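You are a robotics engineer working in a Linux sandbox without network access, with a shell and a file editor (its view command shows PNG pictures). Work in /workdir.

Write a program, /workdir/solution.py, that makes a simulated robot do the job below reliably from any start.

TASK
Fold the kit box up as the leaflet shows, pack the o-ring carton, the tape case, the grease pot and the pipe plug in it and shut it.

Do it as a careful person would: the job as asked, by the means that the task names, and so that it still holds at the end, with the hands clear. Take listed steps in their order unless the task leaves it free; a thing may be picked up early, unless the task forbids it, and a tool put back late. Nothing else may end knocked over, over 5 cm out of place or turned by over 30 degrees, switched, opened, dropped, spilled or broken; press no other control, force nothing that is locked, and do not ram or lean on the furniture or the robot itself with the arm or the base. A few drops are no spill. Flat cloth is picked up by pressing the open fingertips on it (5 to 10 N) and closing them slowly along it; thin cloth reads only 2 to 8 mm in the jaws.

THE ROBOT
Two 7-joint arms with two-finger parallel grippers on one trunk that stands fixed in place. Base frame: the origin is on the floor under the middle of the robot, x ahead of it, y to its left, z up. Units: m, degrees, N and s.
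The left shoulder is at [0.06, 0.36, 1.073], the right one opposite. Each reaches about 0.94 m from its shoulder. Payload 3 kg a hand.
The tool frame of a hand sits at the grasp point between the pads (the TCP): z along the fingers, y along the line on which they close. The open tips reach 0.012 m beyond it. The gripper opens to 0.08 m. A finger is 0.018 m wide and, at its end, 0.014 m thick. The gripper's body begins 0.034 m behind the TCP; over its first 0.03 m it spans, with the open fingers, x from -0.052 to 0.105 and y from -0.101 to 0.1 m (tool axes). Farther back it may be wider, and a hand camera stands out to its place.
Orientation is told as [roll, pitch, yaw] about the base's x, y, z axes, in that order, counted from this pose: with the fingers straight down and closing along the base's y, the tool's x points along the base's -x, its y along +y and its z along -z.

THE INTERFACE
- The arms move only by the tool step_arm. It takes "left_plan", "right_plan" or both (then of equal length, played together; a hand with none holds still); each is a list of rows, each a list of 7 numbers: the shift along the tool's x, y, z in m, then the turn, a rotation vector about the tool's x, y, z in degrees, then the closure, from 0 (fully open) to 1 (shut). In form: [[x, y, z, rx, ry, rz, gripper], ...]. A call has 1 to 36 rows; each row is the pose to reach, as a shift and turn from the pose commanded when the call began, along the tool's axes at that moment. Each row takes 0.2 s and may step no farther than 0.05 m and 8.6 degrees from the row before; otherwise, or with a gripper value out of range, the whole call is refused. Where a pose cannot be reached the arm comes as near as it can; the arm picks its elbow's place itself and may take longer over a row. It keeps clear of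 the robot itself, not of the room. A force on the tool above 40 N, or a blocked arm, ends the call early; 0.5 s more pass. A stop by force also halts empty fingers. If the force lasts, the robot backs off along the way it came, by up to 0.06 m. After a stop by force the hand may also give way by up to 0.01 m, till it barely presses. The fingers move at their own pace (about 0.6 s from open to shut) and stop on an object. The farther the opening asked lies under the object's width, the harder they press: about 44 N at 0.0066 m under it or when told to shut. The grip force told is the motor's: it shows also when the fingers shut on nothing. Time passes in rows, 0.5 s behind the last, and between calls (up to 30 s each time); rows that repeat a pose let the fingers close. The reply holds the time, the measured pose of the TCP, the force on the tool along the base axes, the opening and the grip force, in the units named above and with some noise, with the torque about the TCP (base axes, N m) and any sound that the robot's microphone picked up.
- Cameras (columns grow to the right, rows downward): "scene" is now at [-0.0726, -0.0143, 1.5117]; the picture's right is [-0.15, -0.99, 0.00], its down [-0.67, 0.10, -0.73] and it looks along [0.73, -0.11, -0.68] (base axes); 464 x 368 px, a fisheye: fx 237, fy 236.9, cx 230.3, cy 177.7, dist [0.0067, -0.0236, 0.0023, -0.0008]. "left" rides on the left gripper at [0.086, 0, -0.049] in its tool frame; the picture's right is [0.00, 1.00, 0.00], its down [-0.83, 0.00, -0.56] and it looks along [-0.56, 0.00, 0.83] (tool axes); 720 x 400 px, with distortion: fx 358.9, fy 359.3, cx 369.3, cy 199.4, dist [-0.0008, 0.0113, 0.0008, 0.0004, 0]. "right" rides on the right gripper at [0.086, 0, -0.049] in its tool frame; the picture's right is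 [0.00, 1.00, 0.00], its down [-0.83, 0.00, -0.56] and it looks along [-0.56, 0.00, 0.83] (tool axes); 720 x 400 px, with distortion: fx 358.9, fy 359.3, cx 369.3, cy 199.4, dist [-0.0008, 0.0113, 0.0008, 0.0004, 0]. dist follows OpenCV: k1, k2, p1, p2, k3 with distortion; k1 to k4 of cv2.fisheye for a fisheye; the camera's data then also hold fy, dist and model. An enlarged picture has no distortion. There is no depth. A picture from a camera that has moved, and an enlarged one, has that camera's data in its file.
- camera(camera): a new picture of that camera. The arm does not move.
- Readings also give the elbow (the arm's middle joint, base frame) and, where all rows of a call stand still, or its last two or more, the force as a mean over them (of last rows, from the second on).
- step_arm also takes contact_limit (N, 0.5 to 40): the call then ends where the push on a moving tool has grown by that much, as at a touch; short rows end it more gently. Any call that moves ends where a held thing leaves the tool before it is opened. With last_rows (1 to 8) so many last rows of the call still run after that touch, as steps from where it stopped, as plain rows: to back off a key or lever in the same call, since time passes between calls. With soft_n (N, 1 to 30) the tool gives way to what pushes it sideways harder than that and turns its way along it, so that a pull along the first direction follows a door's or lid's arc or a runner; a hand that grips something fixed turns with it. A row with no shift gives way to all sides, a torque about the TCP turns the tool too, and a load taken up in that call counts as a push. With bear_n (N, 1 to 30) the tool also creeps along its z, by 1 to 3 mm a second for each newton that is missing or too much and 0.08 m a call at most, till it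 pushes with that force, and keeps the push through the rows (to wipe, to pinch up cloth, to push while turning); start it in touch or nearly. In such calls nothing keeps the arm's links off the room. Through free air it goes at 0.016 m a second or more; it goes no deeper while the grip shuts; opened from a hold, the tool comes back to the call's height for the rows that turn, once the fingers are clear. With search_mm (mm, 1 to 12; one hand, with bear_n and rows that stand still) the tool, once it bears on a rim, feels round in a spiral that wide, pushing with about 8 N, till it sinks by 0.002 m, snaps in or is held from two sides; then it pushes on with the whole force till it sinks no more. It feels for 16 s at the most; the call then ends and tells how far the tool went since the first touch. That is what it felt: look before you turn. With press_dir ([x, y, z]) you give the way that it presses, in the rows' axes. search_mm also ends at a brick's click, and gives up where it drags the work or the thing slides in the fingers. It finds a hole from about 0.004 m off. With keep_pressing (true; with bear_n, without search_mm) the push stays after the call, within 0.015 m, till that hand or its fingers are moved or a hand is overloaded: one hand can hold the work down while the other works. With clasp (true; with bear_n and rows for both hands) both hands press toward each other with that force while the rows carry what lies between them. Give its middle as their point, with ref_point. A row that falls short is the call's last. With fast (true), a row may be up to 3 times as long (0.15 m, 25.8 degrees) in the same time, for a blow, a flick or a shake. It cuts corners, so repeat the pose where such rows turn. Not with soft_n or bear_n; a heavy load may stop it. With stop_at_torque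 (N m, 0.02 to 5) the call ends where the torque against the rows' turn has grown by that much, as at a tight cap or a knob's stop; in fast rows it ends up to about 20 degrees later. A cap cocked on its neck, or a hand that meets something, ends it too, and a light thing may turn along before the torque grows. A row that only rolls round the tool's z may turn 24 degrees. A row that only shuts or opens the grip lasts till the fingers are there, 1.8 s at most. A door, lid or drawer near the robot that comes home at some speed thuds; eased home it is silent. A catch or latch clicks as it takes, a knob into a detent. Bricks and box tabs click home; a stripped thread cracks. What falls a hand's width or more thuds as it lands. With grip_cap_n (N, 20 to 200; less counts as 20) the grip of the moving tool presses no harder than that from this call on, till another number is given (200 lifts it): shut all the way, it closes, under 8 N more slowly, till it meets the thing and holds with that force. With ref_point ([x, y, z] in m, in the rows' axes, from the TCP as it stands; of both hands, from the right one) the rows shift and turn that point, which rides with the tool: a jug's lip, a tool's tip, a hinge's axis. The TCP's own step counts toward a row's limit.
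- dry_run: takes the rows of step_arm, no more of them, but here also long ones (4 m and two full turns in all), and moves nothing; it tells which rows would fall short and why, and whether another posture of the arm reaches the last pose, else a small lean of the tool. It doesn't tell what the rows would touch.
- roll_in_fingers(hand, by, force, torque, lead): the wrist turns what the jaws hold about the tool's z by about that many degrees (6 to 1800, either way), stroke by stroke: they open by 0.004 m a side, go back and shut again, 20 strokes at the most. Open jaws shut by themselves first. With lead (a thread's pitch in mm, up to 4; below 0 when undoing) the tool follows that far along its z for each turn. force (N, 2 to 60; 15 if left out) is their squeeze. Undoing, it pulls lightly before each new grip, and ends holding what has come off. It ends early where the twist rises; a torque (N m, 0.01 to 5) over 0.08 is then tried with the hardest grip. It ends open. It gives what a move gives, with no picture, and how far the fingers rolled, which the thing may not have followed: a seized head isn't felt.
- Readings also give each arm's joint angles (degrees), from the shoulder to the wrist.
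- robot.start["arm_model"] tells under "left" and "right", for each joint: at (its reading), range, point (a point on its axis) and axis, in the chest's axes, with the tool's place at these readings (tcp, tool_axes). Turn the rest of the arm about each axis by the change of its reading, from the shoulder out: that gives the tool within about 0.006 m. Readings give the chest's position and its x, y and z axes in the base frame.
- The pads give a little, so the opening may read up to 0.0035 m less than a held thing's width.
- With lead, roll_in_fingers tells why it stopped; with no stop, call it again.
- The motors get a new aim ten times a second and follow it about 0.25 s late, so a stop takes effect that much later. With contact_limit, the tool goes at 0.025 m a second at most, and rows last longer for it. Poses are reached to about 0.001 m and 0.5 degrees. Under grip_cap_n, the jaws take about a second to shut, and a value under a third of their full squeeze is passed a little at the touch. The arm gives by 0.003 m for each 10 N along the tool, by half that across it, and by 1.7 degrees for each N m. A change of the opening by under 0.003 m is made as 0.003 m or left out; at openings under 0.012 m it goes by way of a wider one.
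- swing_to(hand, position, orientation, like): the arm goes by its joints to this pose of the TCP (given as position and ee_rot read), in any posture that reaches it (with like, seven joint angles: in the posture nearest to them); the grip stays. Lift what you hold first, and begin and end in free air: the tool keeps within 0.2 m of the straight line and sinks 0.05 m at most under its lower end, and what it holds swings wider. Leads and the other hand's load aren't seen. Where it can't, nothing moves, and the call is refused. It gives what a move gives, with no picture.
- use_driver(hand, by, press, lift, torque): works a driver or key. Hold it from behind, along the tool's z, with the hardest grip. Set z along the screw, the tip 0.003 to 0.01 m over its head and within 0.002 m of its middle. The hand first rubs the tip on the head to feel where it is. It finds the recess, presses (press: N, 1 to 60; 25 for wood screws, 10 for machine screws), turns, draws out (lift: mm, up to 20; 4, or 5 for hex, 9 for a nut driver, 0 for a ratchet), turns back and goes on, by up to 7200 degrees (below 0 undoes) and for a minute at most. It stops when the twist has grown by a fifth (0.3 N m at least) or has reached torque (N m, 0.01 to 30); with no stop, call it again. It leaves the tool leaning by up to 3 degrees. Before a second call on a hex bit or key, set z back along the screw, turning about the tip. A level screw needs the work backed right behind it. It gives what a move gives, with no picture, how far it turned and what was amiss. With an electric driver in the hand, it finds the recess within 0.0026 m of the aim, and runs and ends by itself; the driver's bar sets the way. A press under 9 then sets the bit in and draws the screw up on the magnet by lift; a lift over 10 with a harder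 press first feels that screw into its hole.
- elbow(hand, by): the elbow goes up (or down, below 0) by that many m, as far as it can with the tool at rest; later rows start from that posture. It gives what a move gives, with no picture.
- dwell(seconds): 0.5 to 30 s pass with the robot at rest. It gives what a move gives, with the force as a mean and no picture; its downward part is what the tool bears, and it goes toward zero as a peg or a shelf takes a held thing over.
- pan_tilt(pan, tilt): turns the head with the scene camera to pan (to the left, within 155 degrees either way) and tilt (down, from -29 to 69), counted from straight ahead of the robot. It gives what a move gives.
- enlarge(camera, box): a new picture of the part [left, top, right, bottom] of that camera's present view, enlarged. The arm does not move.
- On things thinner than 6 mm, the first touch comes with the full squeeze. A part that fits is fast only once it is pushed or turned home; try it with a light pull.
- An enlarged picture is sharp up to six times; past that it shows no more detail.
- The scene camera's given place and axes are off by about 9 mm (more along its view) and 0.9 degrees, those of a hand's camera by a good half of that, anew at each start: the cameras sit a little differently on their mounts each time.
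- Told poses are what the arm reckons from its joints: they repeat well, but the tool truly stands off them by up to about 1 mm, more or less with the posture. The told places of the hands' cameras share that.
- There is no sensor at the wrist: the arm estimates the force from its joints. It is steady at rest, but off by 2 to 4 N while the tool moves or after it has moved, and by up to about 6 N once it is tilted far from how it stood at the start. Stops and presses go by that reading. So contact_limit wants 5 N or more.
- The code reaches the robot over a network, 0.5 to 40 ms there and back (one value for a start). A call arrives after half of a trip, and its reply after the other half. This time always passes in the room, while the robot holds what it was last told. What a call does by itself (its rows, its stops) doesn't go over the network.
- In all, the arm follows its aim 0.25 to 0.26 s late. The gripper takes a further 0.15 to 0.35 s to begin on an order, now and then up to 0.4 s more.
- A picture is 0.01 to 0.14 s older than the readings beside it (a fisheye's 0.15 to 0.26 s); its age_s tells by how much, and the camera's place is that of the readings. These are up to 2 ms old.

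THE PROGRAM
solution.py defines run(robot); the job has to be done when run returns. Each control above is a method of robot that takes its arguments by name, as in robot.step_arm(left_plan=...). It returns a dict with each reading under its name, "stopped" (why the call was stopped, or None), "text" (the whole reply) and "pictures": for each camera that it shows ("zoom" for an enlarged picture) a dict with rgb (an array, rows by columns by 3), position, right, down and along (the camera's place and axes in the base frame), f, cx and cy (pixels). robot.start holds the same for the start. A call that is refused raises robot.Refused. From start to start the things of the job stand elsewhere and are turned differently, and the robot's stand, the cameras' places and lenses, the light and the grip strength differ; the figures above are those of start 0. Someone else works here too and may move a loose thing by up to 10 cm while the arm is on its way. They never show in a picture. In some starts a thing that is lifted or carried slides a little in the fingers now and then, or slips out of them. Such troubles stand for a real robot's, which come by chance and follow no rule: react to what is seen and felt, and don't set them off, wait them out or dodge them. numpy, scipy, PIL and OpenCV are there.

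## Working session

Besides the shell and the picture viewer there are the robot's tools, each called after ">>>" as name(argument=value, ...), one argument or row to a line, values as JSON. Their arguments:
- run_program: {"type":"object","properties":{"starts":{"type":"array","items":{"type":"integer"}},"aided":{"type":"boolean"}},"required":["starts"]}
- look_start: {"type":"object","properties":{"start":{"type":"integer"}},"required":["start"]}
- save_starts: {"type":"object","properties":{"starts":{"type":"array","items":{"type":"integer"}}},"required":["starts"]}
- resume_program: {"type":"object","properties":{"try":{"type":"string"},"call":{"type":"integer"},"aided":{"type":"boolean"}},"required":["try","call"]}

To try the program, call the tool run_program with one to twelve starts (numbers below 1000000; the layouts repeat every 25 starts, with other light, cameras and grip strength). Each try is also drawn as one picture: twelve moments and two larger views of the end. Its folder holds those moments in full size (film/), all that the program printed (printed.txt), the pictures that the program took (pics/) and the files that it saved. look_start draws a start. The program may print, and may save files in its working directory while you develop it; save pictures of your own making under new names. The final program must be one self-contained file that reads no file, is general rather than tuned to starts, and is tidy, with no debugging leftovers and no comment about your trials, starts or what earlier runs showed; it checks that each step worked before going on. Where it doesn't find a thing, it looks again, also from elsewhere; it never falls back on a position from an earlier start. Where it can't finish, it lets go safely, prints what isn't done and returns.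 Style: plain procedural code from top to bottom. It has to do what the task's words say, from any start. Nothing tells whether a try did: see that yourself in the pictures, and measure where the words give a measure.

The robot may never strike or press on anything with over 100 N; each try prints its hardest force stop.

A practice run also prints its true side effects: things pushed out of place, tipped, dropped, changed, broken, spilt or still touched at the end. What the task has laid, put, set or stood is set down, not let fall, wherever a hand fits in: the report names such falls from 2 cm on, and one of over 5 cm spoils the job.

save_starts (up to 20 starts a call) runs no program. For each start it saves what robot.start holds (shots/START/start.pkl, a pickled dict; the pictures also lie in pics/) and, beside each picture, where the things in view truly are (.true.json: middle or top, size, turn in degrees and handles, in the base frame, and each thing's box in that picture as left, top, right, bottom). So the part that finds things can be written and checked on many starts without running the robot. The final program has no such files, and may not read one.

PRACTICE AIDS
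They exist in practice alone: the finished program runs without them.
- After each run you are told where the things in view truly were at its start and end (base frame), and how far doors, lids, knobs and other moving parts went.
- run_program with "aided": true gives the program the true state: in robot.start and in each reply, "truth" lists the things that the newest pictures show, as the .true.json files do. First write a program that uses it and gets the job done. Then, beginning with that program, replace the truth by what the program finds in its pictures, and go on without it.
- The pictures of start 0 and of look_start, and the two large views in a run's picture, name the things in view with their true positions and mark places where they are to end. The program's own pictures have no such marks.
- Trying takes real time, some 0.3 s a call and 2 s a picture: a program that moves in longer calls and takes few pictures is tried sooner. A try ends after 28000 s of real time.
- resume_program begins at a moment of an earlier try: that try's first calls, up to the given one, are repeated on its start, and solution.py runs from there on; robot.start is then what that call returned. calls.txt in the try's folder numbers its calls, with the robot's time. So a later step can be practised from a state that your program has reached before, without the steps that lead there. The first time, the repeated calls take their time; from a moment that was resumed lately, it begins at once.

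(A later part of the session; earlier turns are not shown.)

View /workdir/v/all_scene.png

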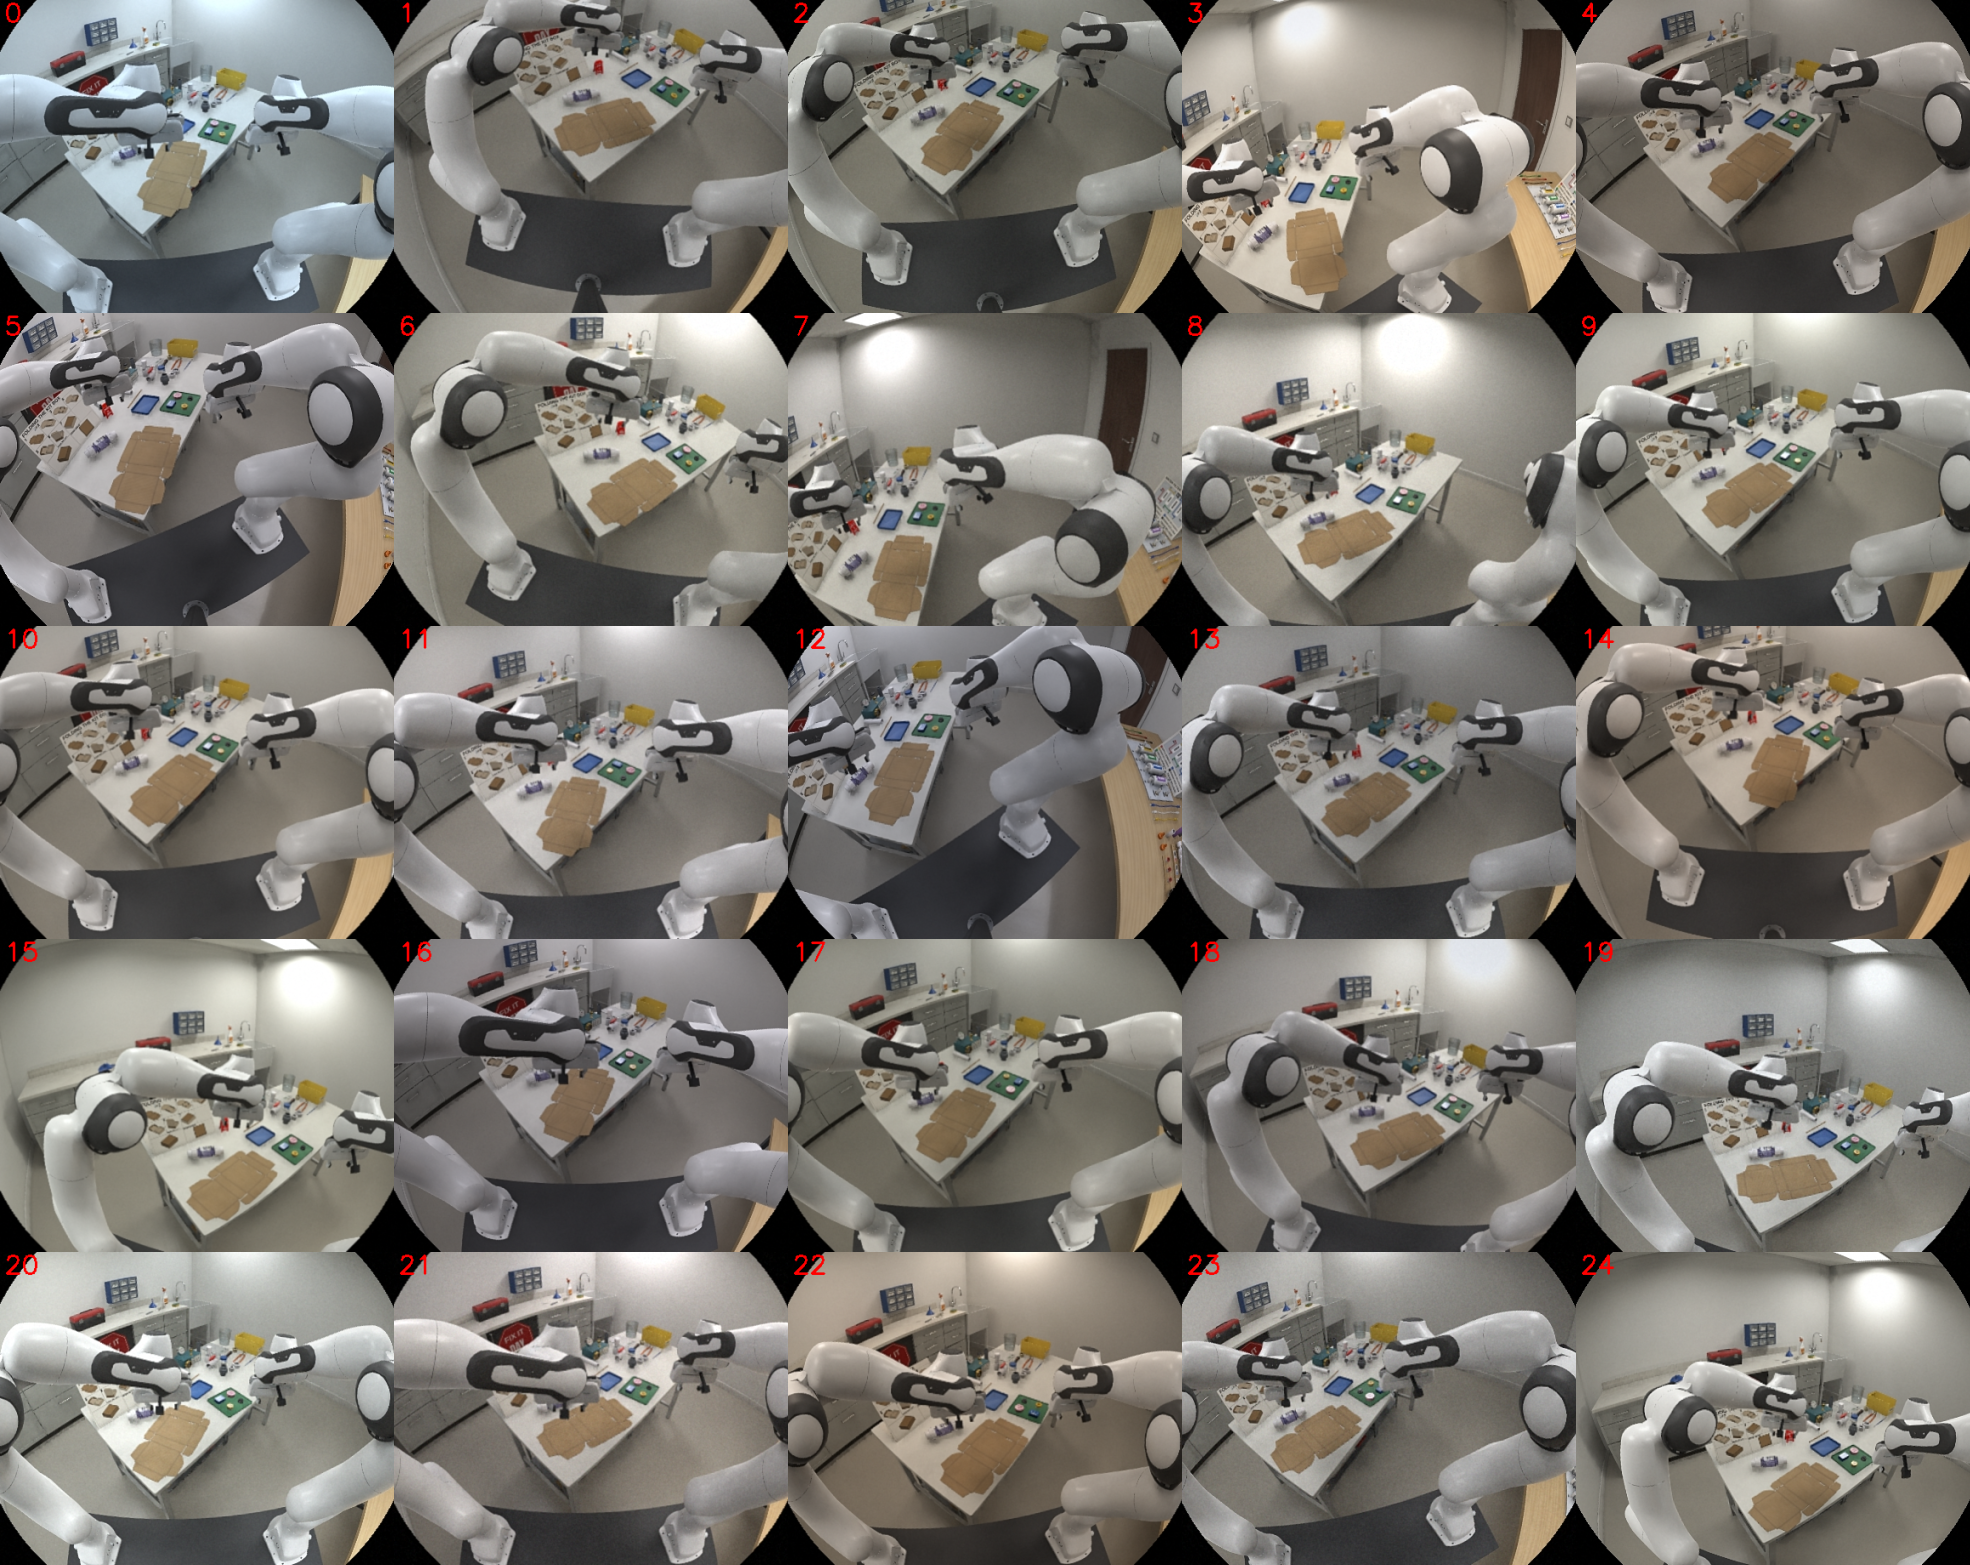

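View /workdir/v/all_left.png

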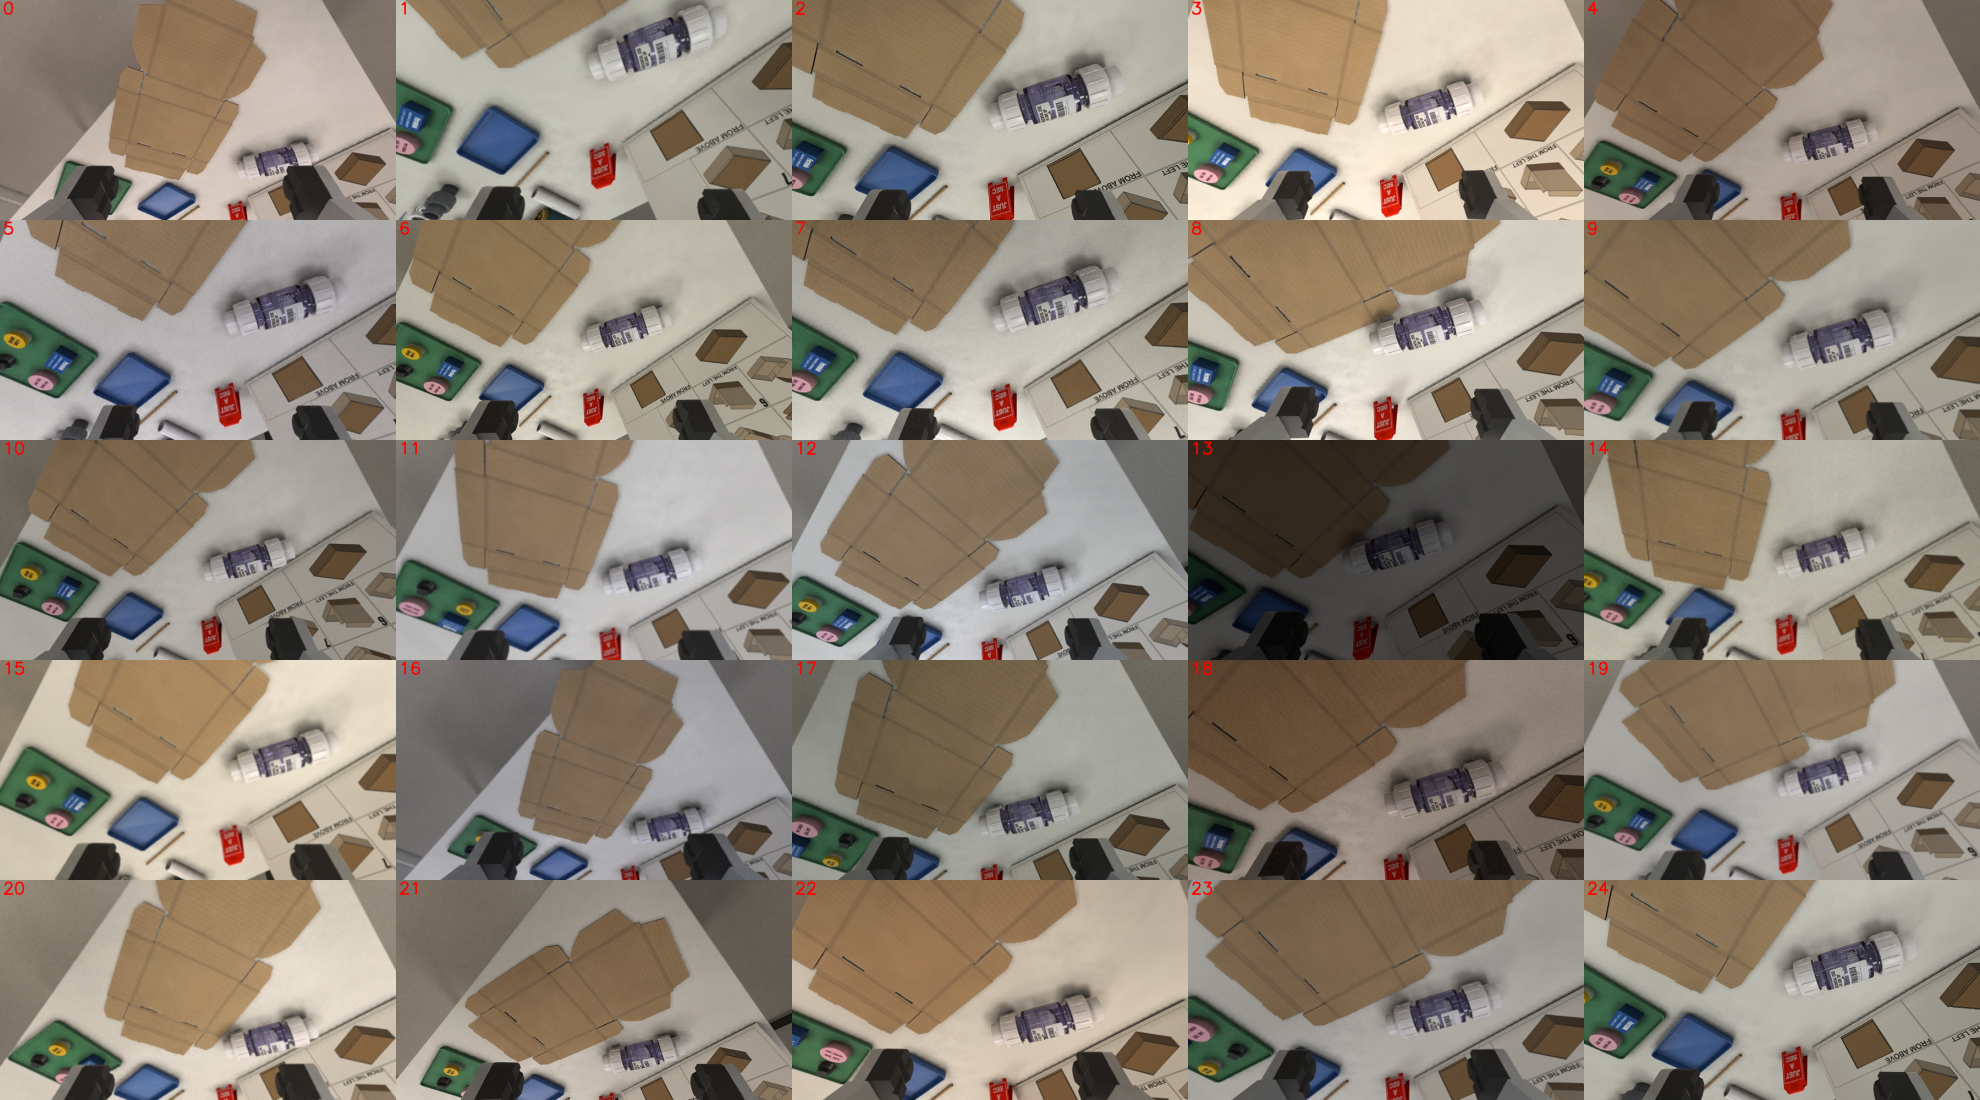

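View /workdir/v/all_right.png

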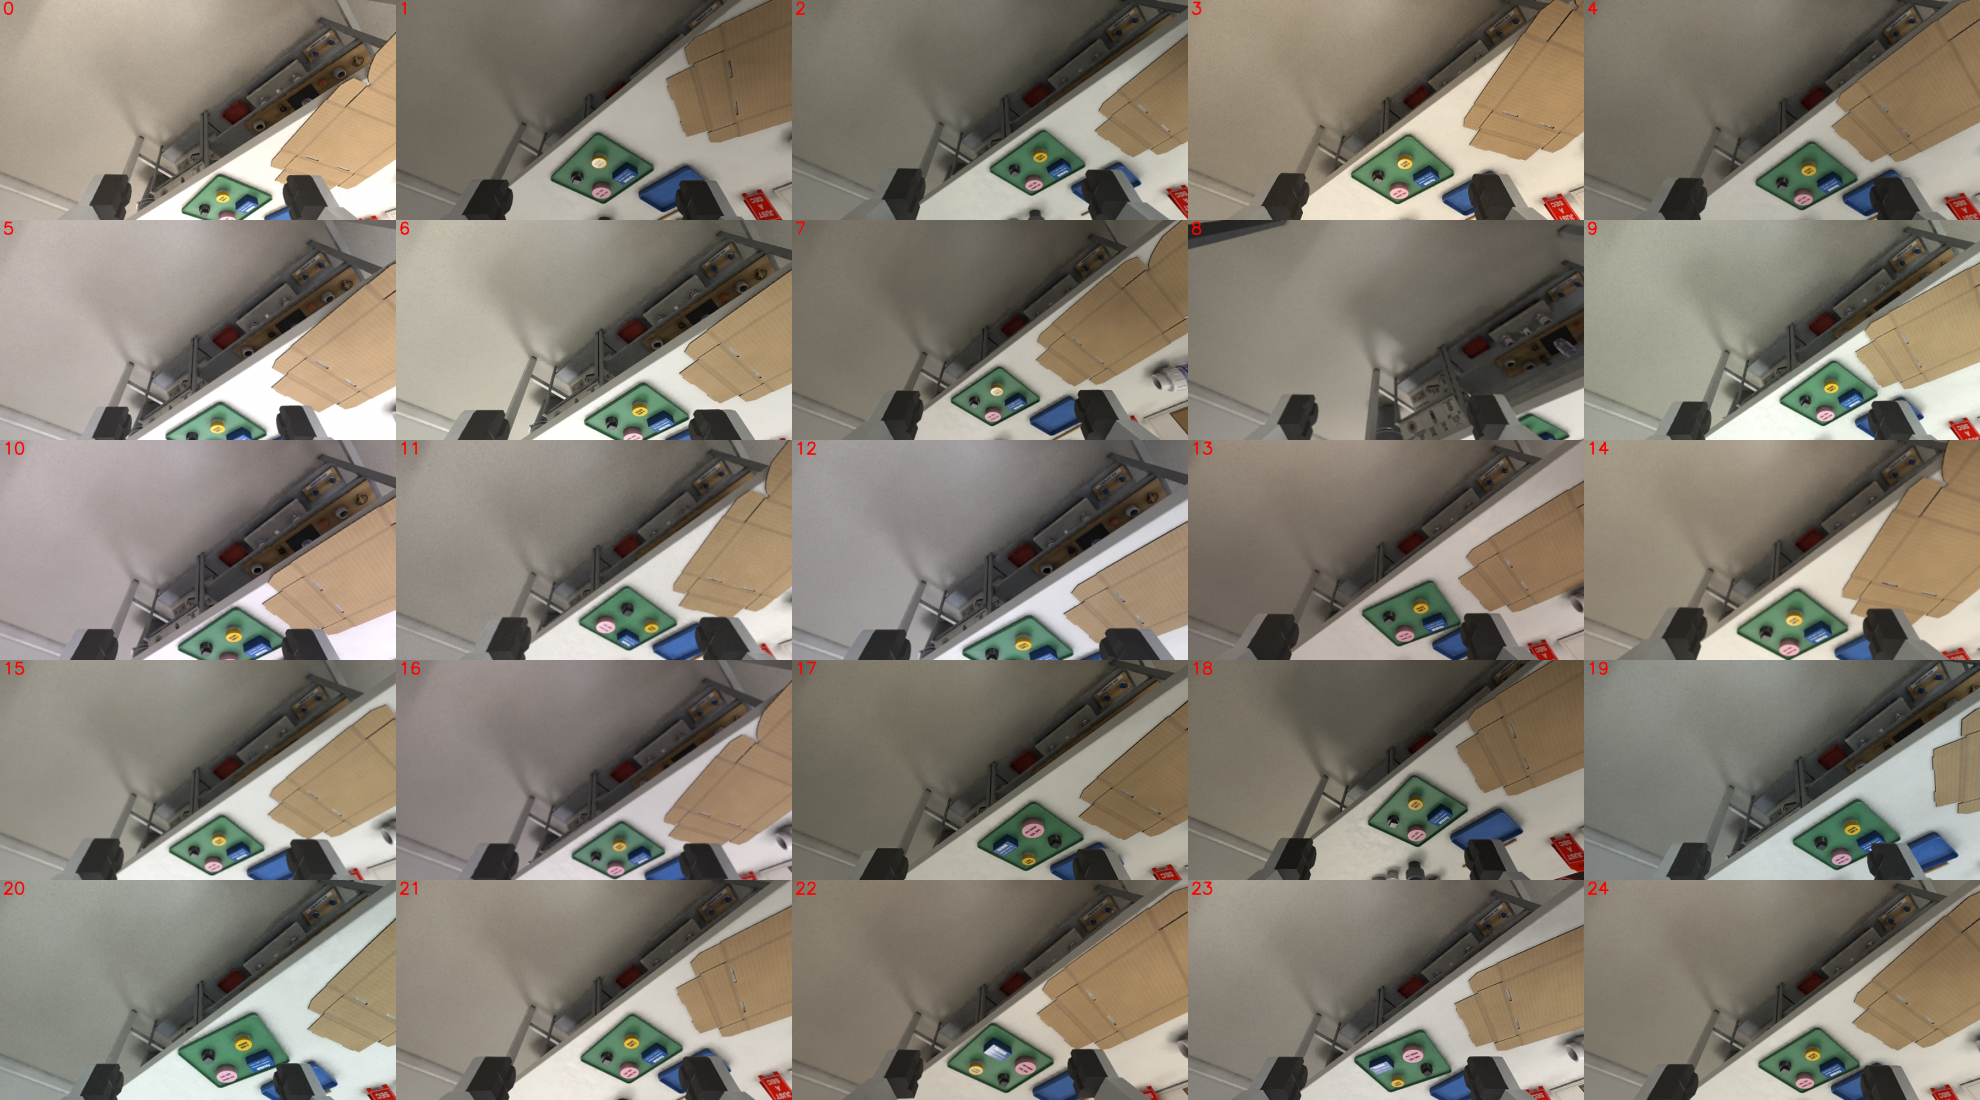

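```bash
cd /workdir; cat > lib0.py <<'EOF'
import numpy as np, cv2, json, pickle
from scipy.spatial.transform import Rotation as Rot, Slerp
R0=np.diag([-1.,1,-1])
def rot_of(e): return Rot.from_euler('xyz',e,degrees=True).as_matrix()@R0
def eul_of(R): return Rot.from_matrix(R@R0).as_euler('xyz',degrees=True)
S={}
def note(r):
    S['r']=r
    return r
def pose(h):
    r=S['r']; return np.array(r[h+'_position']), rot_of(r[h+'_ee_rot'])
def goto(robot,h,p,R,g=0,**kw):
    p0,Ra=pose(h)
    dp=Ra.T@(np.array(p)-p0); rv=Rot.from_matrix(Ra.T@R).as_rotvec(degrees=True)
    n=int(max(1,np.ceil(np.linalg.norm(dp)/0.04),np.ceil(np.linalg.norm(rv)/8)))
    rows=[[*(dp*(i+1)/n),*(rv*(i+1)/n),g] for i in range(n)]
    r=note(robot.step_arm(**{h+'_plan':[[float(x) for x in q] for q in rows]},**kw))
    print(r['text'])
    return r
EOF
cat lib0.py > solution.py; cat >> solution.py <<'EOF'
def run(robot):
    note(robot.start)
    print(robot.start.keys())
    print(json.dumps(robot.start.get('truth')))
    r=goto(robot,'left',[0.70,0.25,1.08],rot_of([0,0,0]))
    print(r.keys())
    r=robot.camera(camera='left')
    print(r.keys(), r['text'])
    for b in ([0,0,360,200],[360,0,720,200],[0,200,360,400],[360,200,720,400],[180,100,540,300]):
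        robot.enlarge(camera='left',box=b)
    r=goto(robot,'left',[0.80,0.30,1.05],rot_of([0,15,0]))
    r=robot.camera(camera='left')
    for b in ([0,0,360,200],[360,0,720,200],[0,200,360,400],[360,200,720,400],[180,100,540,300]):
        robot.enlarge(camera='left',box=b)
    r=goto(robot,'left',[0.55,0.0,1.05],rot_of([0,20,0]))
    r=robot.camera(camera='left')
    print(json.dumps(r.get('truth')))
    for b in ([0,0,360,200],[360,0,720,200],[0,200,360,400],[360,200,720,400],[180,100,540,300]):
        robot.enlarge(camera='left',box=b)
EOF
```

```text
(no output)
```

>>> run_program(
  starts=[0],
  aided=true,
)

```text
start 0: the program ran to its end; ended at 7 s after 21 calls; force stops 0; side effects: none; picture: runs/003_start0/film.png
truly, at the start (base frame, m): kit box middle [0.645, -0.037, 0.761], turned 68.0 degrees; o-ring carton middle [0.872, -0.244, 0.775], turned -32.0 degrees; kit box inside top [0.644, -0.036, 0.763], turned 68.0 degrees; tape case middle [0.95, -0.295, 0.774], turned -32.0 degrees; grease pot middle [0.828, -0.316, 0.775], turned -32.0 degrees; pipe plug middle [0.907, -0.365, 0.775], turned -17.0 degrees; kit box lid flap middle [0.379, 0.07, 0.761], turned to 0.0 degrees (shut 90.0, open 0.0); kit box lid middle [0.463, 0.036, 0.761], turned to -0.0 degrees (shut 90.0, open 0.0); kit box left lid wing middle [0.423, -0.056, 0.761], turned to 0.0 degrees (shut 90.0, open 0.0); kit box right lid wing middle [0.498, 0.13, 0.761], turned to 0.0 degrees (shut 90.0, open 0.0); kit box back wall middle [0.552, 0.001, 0.761], turned to 0.0 degrees (shut 90.0, open 0.0); kit box left back ear middle [0.511, -0.102, 0.761], turned to 0.0 degrees (shut 90.0, open 0.0); kit box right back ear middle [0.594, 0.103, 0.761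], turned to -0.0 degrees (shut 90.0, open 0.0); kit box left side middle [0.604, -0.14, 0.761], turned to -0.0 degrees (shut 90.0, open 0.0); kit box right side middle [0.687, 0.066, 0.761], turned to -0.0 degrees (shut 90.0, open 0.0); kit box left front ear middle [0.699, -0.178, 0.761], turned to 0.0 degrees (shut 90.0, open 0.0)
truly, at the end (base frame, m): kit box middle [0.645, -0.037, 0.761], turned 68.0 degrees; o-ring carton middle [0.872, -0.244, 0.775], turned -32.0 degrees; kit box inside top [0.644, -0.036, 0.763], turned 68.0 degrees; tape case middle [0.95, -0.295, 0.774], turned -32.0 degrees; grease pot middle [0.828, -0.316, 0.775], turned -32.0 degrees; pipe plug middle [0.907, -0.365, 0.775], turned -17.0 degrees; kit box back wall middle [0.552, 0.001, 0.761], turned to 0.0 degrees (shut 90.0, open 0.0); kit box lid middle [0.463, 0.036, 0.761], turned to -0.0 degrees (shut 90.0, open 0.0); kit box left back ear middle [0.511, -0.102, 0.761], turned to 0.0 degrees (shut 90.0, open 0.0); kit box right back ear middle [0.594, 0.103, 0.761], turned to -0.0 degrees (shut 90.0, open 0.0); kit box left lid wing middle [0.423, -0.056, 0.761], turned to 0.0 degrees (shut 90.0, open 0.0); kit box right lid wing middle [0.498, 0.13, 0.761], turned to 0.0 degrees (shut 90.0, open 0.0); kit box left side middle [0.604, -0.14, 0.761], turned to -0.0 degrees (shut 90.0, open 0.0); kit box right side middle [0.687, 0.066, 0.761], turned to -0.0 degrees (shut 90.0, open 0.0); kit box lid flap middle [0.379, 0.07, 0.761], turned to 0.0 degrees (shut 90.0, open 0.0); kit box front wall middle [0.739, -0.075, 0.761], turned to 0.0 degrees (shut 90.0, open 0.0)
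truly, parts that move: kit box lid flap turns from 90 (shut) to 0 (open) degrees: 0 at the start, 0 to 0 on the way, 0 at the end; kit box lid turns from 90 (shut) to 0 (open) degrees: -0 at the start, -0 to -0 on the way, -0 at the end; kit box left lid wing turns from 90 (shut) to 0 (open) degrees: 0 at the start, 0 to 0 on the way, 0 at the end; kit box right lid wing turns from 90 (shut) to 0 (open) degrees: 0 at the start, 0 to 0 on the way, 0 at the end; kit box back wall turns from 90 (shut) to 0 (open) degrees: 0 at the start, 0 to 0 on the way, 0 at the end; kit box left back ear turns from 90 (shut) to 0 (open) degrees: 0 at the start, 0 to 0 on the way, 0 at the end; kit box right back ear turns from 90 (shut) to 0 (open) degrees: -0 at the start, -0 to -0 on the way, -0 at the end; kit box left side turns from 90 (shut) to 0 (open) degrees: -0 at the start, -0 to -0 on the way, -0 at the end
e", "top": [0.644, -0.036, 0.763], "size": [0.146, 0.116], "yaw": 68.0}, {"name": "tape case", "centre": [0.95, -0.295, 0.774], "size": [0.052, 0.052, 0.02], "yaw": -32.0, "tilt": 0, "foot_top_z": [0.764, 0.784]}, {"name": "grease pot", "centre": [0.828, -0.316, 0.775], "size": [0.036, 0.036, 0.022], "yaw": -32.0, "tilt": 0, "foot_top_z": [0.764, 0.786]}, {"name": "pipe plug", "centre": [0.907, -0.365, 0.775], "size": [0.032, 0.032, 0.023], "yaw": -17.0, "tilt": 0, "foot_top_z": [0.764, 0.787]}, {"name": "kit box back wall", "centre": [0.552, 0.001, 0.761], "moves": "turns", "axis": [0.37, 0.93, 0.0], "pivot": [0.574, -0.008, 0.761], "now": 0.0, "shut_open": [90.0, 0.0]}, {"name": "kit box lid", "centre": [0.463, 0.036, 0.761], "moves": "turns", "axis": [0.37, 0.93, 0.0], "pivot": [0.53, 0.009, 0.761], "now": -0.0, "shut_open": [90.0, 0.0]}, {"name": "kit box left back ear",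 "centre": [0.511, -0.102, 0.761], "handles": [[0.496, -0.086, 0.761]], "moves": "turns", "axis": [0.37, 0.93, 0.0], "pivot": [0.536, -0.113, 0.761], "now": 0.0, "shut_open": [90.0, 0.0]}, {"name": "kit box right back ear", "centre": [0.594, 0.103, 0.761], "handles": [[0.573, 0.107, 0.761]], "moves": "turns", "axis": [0.37, 0.93, 0.0], "pivot": [0.619, 0.093, 0.761], "now": -0.0, "shut_open": [90.0, 0.0]}, {"name": "kit box left lid wing", "centre": [0.423, -0.056, 0.761], "handles": [[0.408, -0.064, 0.761]], "moves": "turns", "axis": [-0.93, 0.37, 0.0], "pivot": [0.433, -0.04, 0.761], "now": 0.0, "shut_open": [90.0, 0.0]}, {"name": "kit box right lid wing", "centre": [0.498, 0.13, 0.761], "handles": [[0.493, 0.147, 0.761]], "moves": "turns", "axis": [0.93, -0.37, 0.0], "pivot": [0.494, 0.112, 0.761], "now": 0.0, "shut_open": [90.0, 0.0]}, {"name": "kit box left side", "centre": [0.604, -0.14, 0.761], "moves": "turns", "axis": [-0.93, 0.37, 0.0], "pivot": [0.613, -0.117, 0.761], "now": -0.0, "shut_open": [90.0, 0.0]}, {"name": "kit box right side", "centre": [0.687, 0.066, 0.761], "moves": "turns", "axis": [0.93, -0.37, 0.0], "pivot": [0.678, 0.043, 0.761], "now": -0.0, "shut_open": [90.0, 0.0]}, {"name": "kit box lid flap", "centre": [0.379, 0.07, 0.761], "handles": [[0.367, 0.075, 0.761]], "moves": "turns", "axis": [0.37, 0.93, 0.0], "pivot": [0.397, 0.063, 0.761], "now": 0.0, "shut_open": [90.0, 0.0]}, {"name": "kit box front wall", "centre": [0.739, -0.075, 0.761], "moves": "turns", "axis": [-0.37, -0.93, 0.0], "pivot": [0.716, -0.066, 0.761], "now": 0.0, "shut_open": [90.0, 0.0]}]
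```

```bash
cd /workdir; ls runs/003_start0 runs/003_start0/*/; head -c 5000 runs/003_start0/printed.txt; cat runs/003_start0/calls.txt
```

```text
runs/003_start0:
calls.txt
film
film.png
pics
printed.txt
solution.py

runs/003_start0/film/:
00_0s.png
01_0s.png
02_0s.png
03_7s.png
04_7s.png
05_7s.png
06_7s.png
07_7s.png
08_7s.png
09_7s.png
10_7s.png
11_7s.png

runs/003_start0/pics/:
000_left.json
000_left.png
000_right.json
000_right.png
000_scene.json
000_scene.png
002_left.json
002_left.png
003_zoom.json
003_zoom.png
004_zoom.json
004_zoom.png
005_zoom.json
005_zoom.png
006_zoom.json
006_zoom.png
007_zoom.json
007_zoom.png
009_left.json
009_left.png
010_zoom.json
010_zoom.png
011_zoom.json
011_zoom.png
012_zoom.json
012_zoom.png
013_zoom.json
013_zoom.png
014_zoom.json
014_zoom.png
017_left.json
017_left.png
018_zoom.json
018_zoom.png
019_zoom.json
019_zoom.png
020_zoom.json
020_zoom.png
021_zoom.json
021_zoom.png
022_zoom.json
022_zoom.png
dict_keys(['stopped', 'text', 't', 'left_position', 'left_ee_rot', 'left_contact_force', 'left_moment', 'left_grip_width', 'left_finger_force', 'left_joint angles', 'left_elbow', 'right_position', 'right_ee_rot', 'right_contact_force', 'right_moment', 'right_grip_width', 'right_finger_force', 'right_joint angles', 'right_elbow', 'chest position', 'chest axes', 'head pan, tilt', 'truth', 'pictures', 'arm_model'])
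[{"name": "kit box", "centre": [0.645, -0.037, 0.761], "size": [0.173, 0.153, 0.003], "yaw": 68.0, "tilt": 0, "foot_top_z": [0.76, 0.763]}, {"name": "o-ring carton", "centre": [0.872, -0.244, 0.775], "size": [0.056, 0.038, 0.022], "yaw": -32.0, "tilt": 0, "foot_top_z": [0.764, 0.786]}, {"name": "kit box inside", "top": [0.644, -0.036, 0.763], "size": [0.146, 0.116], "yaw": 68.0}, {"name": "tape case", "centre": [0.95, -0.295, 0.774], "size": [0.052, 0.052, 0.02], "yaw": -32.0, "tilt": 0, "foot_top_z": [0.764, 0.784]}, {"name": "grease pot", "centre": [0.828, -0.316, 0.775], "size": [0.036, 0.036, 0.022], "yaw": -32.0, "tilt": 0, "foot_top_z": [0.764, 0.786]}, {"name": "pipe plug", "centre": [0.907, -0.365, 0.775], "size": [0.032, 0.032, 0.023], "yaw": -17.0, "tilt": 0, "foot_top_z": [0.764, 0.787]}, {"name": "kit box lid flap", "centre": [0.379, 0.07, 0.761], "handles": [[0.367, 0.075, 0.761]], "moves": "turns", "axis": [0.37, 0.93, 0.0], "pivot": [0.397, 0.063, 0.761], "now": 0.0, "shut_open": [90.0, 0.0]}, {"name": "kit box lid", "centre": [0.463, 0.036, 0.761], "moves": "turns", "axis": [0.37, 0.93, 0.0], "pivot": [0.53, 0.009, 0.761], "now": -0.0, "shut_open": [90.0, 0.0]}, {"name": "kit box left lid wing", "centre": [0.423, -0.056, 0.761], "handles": [[0.408, -0.064, 0.761]], "moves": "turns", "axis": [-0.93, 0.37, 0.0], "pivot": [0.433, -0.04, 0.761], "now": 0.0, "shut_open": [90.0, 0.0]}, {"name": "kit box right lid wing", "centre": [0.498, 0.13, 0.761], "handles": [[0.493, 0.147, 0.761]], "moves": "turns", "axis": [0.93, -0.37, 0.0], "pivot": [0.494, 0.112, 0.761], "now": 0.0, "shut_open": [90.0, 0.0]}, {"name": "kit box back wall", "centre": [0.552, 0.001, 0.761], "moves": "turns", "axis": [0.37, 0.93, 0.0], "pivot": [0.574, -0.008, 0.761], "now": 0.0, "shut_open":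 [90.0, 0.0]}, {"name": "kit box left back ear", "centre": [0.511, -0.102, 0.761], "handles": [[0.496, -0.086, 0.761]], "moves": "turns", "axis": [0.37, 0.93, 0.0], "pivot": [0.536, -0.113, 0.761], "now": 0.0, "shut_open": [90.0, 0.0]}, {"name": "kit box right back ear", "centre": [0.594, 0.103, 0.761], "handles": [[0.573, 0.107, 0.761]], "moves": "turns", "axis": [0.37, 0.93, 0.0], "pivot": [0.619, 0.093, 0.761], "now": -0.0, "shut_open": [90.0, 0.0]}, {"name": "kit box left side", "centre": [0.604, -0.14, 0.761], "moves": "turns", "axis": [-0.93, 0.37, 0.0], "pivot": [0.613, -0.117, 0.761], "now": -0.0, "shut_open": [90.0, 0.0]}, {"name": "kit box right side", "centre": [0.687, 0.066, 0.761], "moves": "turns", "axis": [0.93, -0.37, 0.0], "pivot": [0.678, 0.043, 0.761], "now": -0.0, "shut_open": [90.0, 0.0]}, {"name": "kit box left front ear", "centre": [0.699, -0.178, 0.761], "handles": [[0.724, -0.177, 0.761]], "moves": "turns", "axis": [-0.37, -0.93, 0.0], "pivot": [0.672, -0.168, 0.761], "now": 0.0, "shut_open": [90.0, 0.0]}]
t: 2.4
left_position: [0.7001, 0.2501, 1.0803]
left_ee_rot: [-0.1, 0.1, 0.0]
left_contact_force: [-0.8, 1.3, 0.1]
left_moment: [-0.24, -0.17, -0.19]
left_grip_width: 0.08
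left_finger_force: 0.0
left_joint angles: [14.6, 17.7, -5.7, 93.6, 2.0, 69.0, 8.5]
left_elbow: [0.2309, 0.324, 1.3489]
right_position: [0.4142, -0.3706, 1.0365]
right_ee_rot: [-0.2, -0.3, 0.1]
right_contact_force: [0.4, -1.1, -1.3]
right_moment: [0.27, 0.05, -0.02]
right_grip_width: 0.08
right_finger_force: 0.0
right_joint angles: [-1.9, -32.7, 0.3, 155.8, 0.0, 56.6, -1.8]
right_elbow: [-0.0409, -0.356, 1.384]
left joints allow a turn about the tool's z of: [220.0, -110.0]
chest position: [-0.0001, -0.0001, 1.073]
chest axes: [[1.0, 0.0, 0.0002], [0.0, 1.0, 0.0001], [-0.0002, -0.0001, 1.0]]
head pan, tilt: [-8.8, 42.7]
dict_keys(['stopped', 'text', 't', 'left_position', 'left_ee_rot', 'left_contact_force', 'left_moment', 'left_grip_width', 'left_finger_force', 'left_joint angles', 'left_elbow', 'right_position', 'right_ee_rot', 'right_contact_force', 'right_moment', 'right_grip_width', 'right_finger_force', 'right_joint angles', 'right_elbow', "left joints allow a turn about the tool's z of", 'chest position', 'chest axes', 'head pan, tilt', 'truth', 'pictures'])
dict_keys(['stopped', 'text', 'taken', 'truth', 'pictures']) taken
t: 4.0
left_position: [0.7868, 0.2939, 1.0523]
left_ee_rot: [0.2, 13.0, 0.1]
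left_contact_force: [-1.7, 2.0, 1.0]
left_moment: [0.09, -0.18, 0.04]
left_grip_width: 0.08
left_finger_force: 0.0
left_joint angles: [6.2, 60.8, -5.1, 23.7, 5.3, 108.5, 4.3]
left_elbow: [0.375, 0.333, 1.1551]
left hand out of reach, approached as far as the arm can: row 3 (row 3: the arm is stretched; short by 0.015 m and 2.0 degrees)
1 2.4 s step_arm
2 2.4 s camera
3 2.4 s enlarge
4 2.4 s enlarge
5 2.4 s enlarge
6 2.4 s enlarge
7 2.4 s enlarge
8 4.0 s step_arm
9 4.0 s camera
10 4.0 s enlarge
11 4.0 s enlarge
12 4.0 s enlarge
13 4.0 s enlarge
14 4.1 s enlarge
15 7.0 s step_arm
16 7.0 s camera
17 7.0 s enlarge
18 7.0 s enlarge
19 7.0 s enlarge
20 7.0 s enlarge
21 7.0 s enlarge
```

View /workdir/runs/003_start0/film.png

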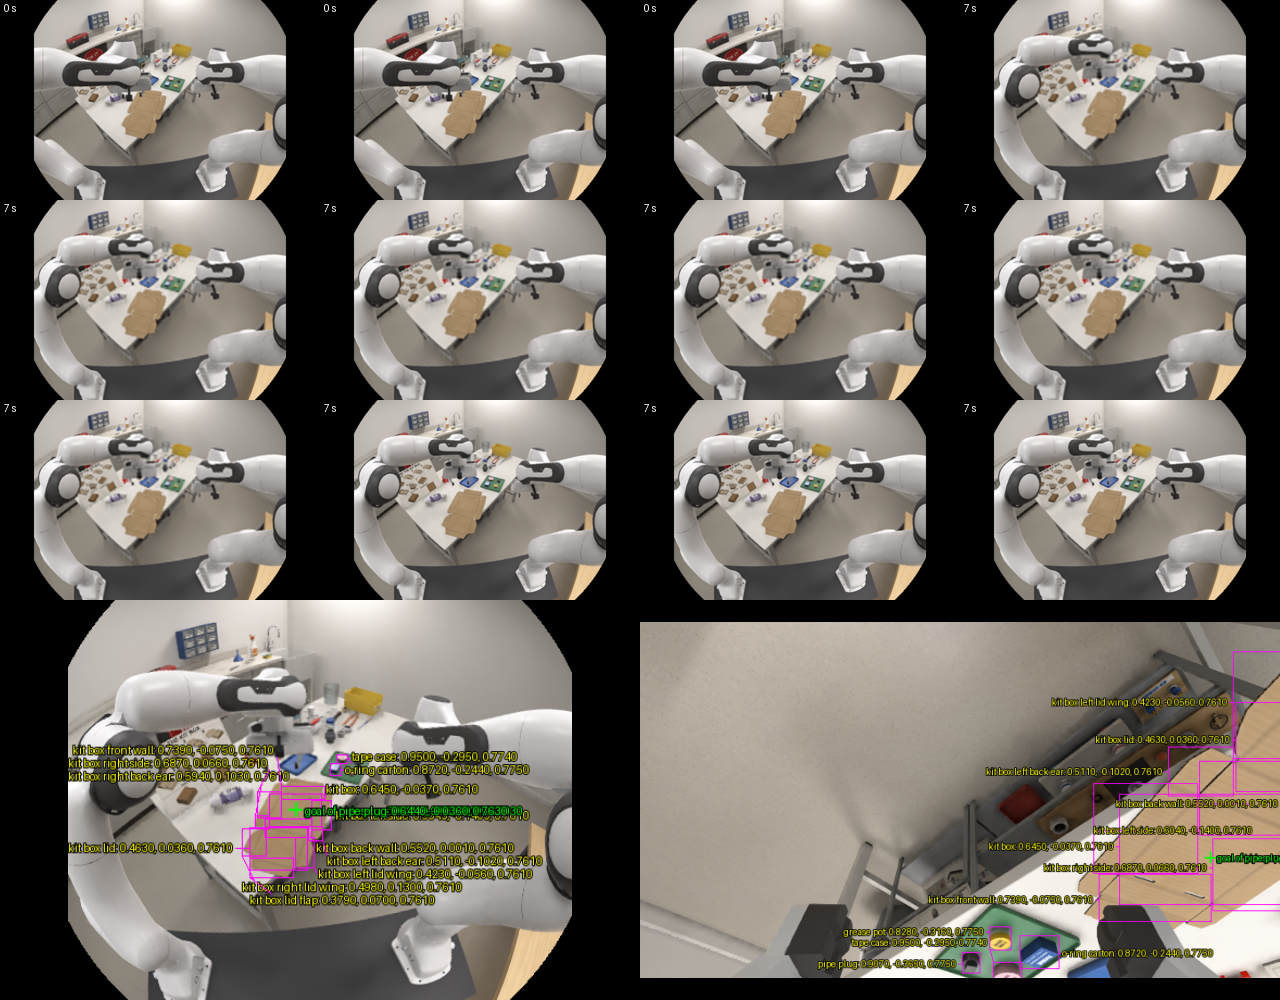

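```bash
cd /workdir; cat > vt.py <<'EOF'
import numpy as np, cv2, json
def load(path):
    c=json.load(open(path.replace('.png','.json')))
    c={k:(np.array(v) if isinstance(v,list) else v) for k,v in c.items()}
    c['rgb']=cv2.imread(path)[:,:,::-1].copy()
    return c
def project(c,P):
    P=np.asarray(P,float); d=P-c['position']
    x=d@c['right'];y=d@c['down'];z=d@c['along']
    fy=c.get('fy',c['f']); k=c.get('dist')
    if c.get('model')=='fisheye':
        r=np.hypot(x,y); th=np.arctan2(r,z); t2=th*th
        td=th*(1+k[0]*t2+k[1]*t2**2+k[2]*t2**3+k[3]*t2**4)
        u=td*x/np.maximum(r,1e-9); v=td*y/np.maximum(r,1e-9)
    else:
        z=np.where(z>1e-3,z,1e-3)
        u=x/z; v=y/z
        if k is not None:
            r2=np.minimum(u*u+v*v,4); g=1+k[0]*r2+k[1]*r2**2+k[4]*r2**3
            u,v=u*g+2*k[2]*u*v+k[3]*(r2+2*u*u), v*g+k[2]*(r2+2*v*v)+2*k[3]*u*v
    return np.stack([c['f']*u+c['cx'],fy*v+c['cy']],-1)
def rect(c,org,yaw,w,h,res,z):
    # image up = direction yaw; org = centre
    a=np.radians(yaw); up=np.array([np.cos(a),np.sin(a),0]); rt=np.array([np.sin(a),-np.cos(a),0])
    W,H=int(w/res),int(h/res)
    U,V=np.meshgrid((np.arange(W)-W/2)*res,(H/2-np.arange(H))*res)
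    P=np.array([org[0],org[1],z])+U[...,None]*rt+V[...,None]*up
    uv=project(c,P).astype(np.float32)
    im=cv2.remap(c['rgb'],uv[...,0],uv[...,1],cv2.INTER_CUBIC)
    ok=(uv[...,0]>1)&(uv[...,1]>1)&(uv[...,0]<c['rgb'].shape[1]-2)&(uv[...,1]<c['rgb'].shape[0]-2)
    return im,ok
def save(n,im): cv2.imwrite(n,np.ascontiguousarray(im[:,:,::-1]))
EOF
python3 -c "
from vt import *
D='runs/003_start0/pics/'
out=None
for n in ['002_left','009_left','003_zoom','004_zoom','005_zoom','006_zoom','007_zoom','010_zoom','011_zoom','012_zoom','013_zoom','014_zoom']:
    c=load(D+n+'.png'); print(n,c['rgb'].shape,c['f'])
    im,ok=rect(c,[0.95,0.33],33,0.62,0.52,0.0004,0.762)
    if out is None: out=im
    else:
        ok&=im.max(2)>70
        out[ok]=im[ok]
save('v/leaf.png',out)
out=None
for n in ['017_left','018_zoom','019_zoom','020_zoom','021_zoom','022_zoom']:
    c=load(D+n+'.png')
    im,ok=rect(c,[0.645-0.06*.927,-0.037+0.06*.375],-22,0.40,0.52,0.0004,0.7625)
    if out is None: out=im
    else: out[ok]=im[ok]
save('v/blank.png',out)
"
```

```text
002_left (400, 720, 3) 358.9
009_left (400, 720, 3) 358.9
003_zoom (399, 720, 3) 715.7
004_zoom (399, 720, 3) 715.7
005_zoom (399, 720, 3) 716.5
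006_zoom (399, 720, 3) 716.5
007_zoom (399, 720, 3) 716.2
010_zoom (399, 720, 3) 715.7
011_zoom (399, 720, 3) 715.7
012_zoom (399, 720, 3) 716.5
013_zoom (399, 720, 3) 716.5
014_zoom (399, 720, 3) 716.2
```

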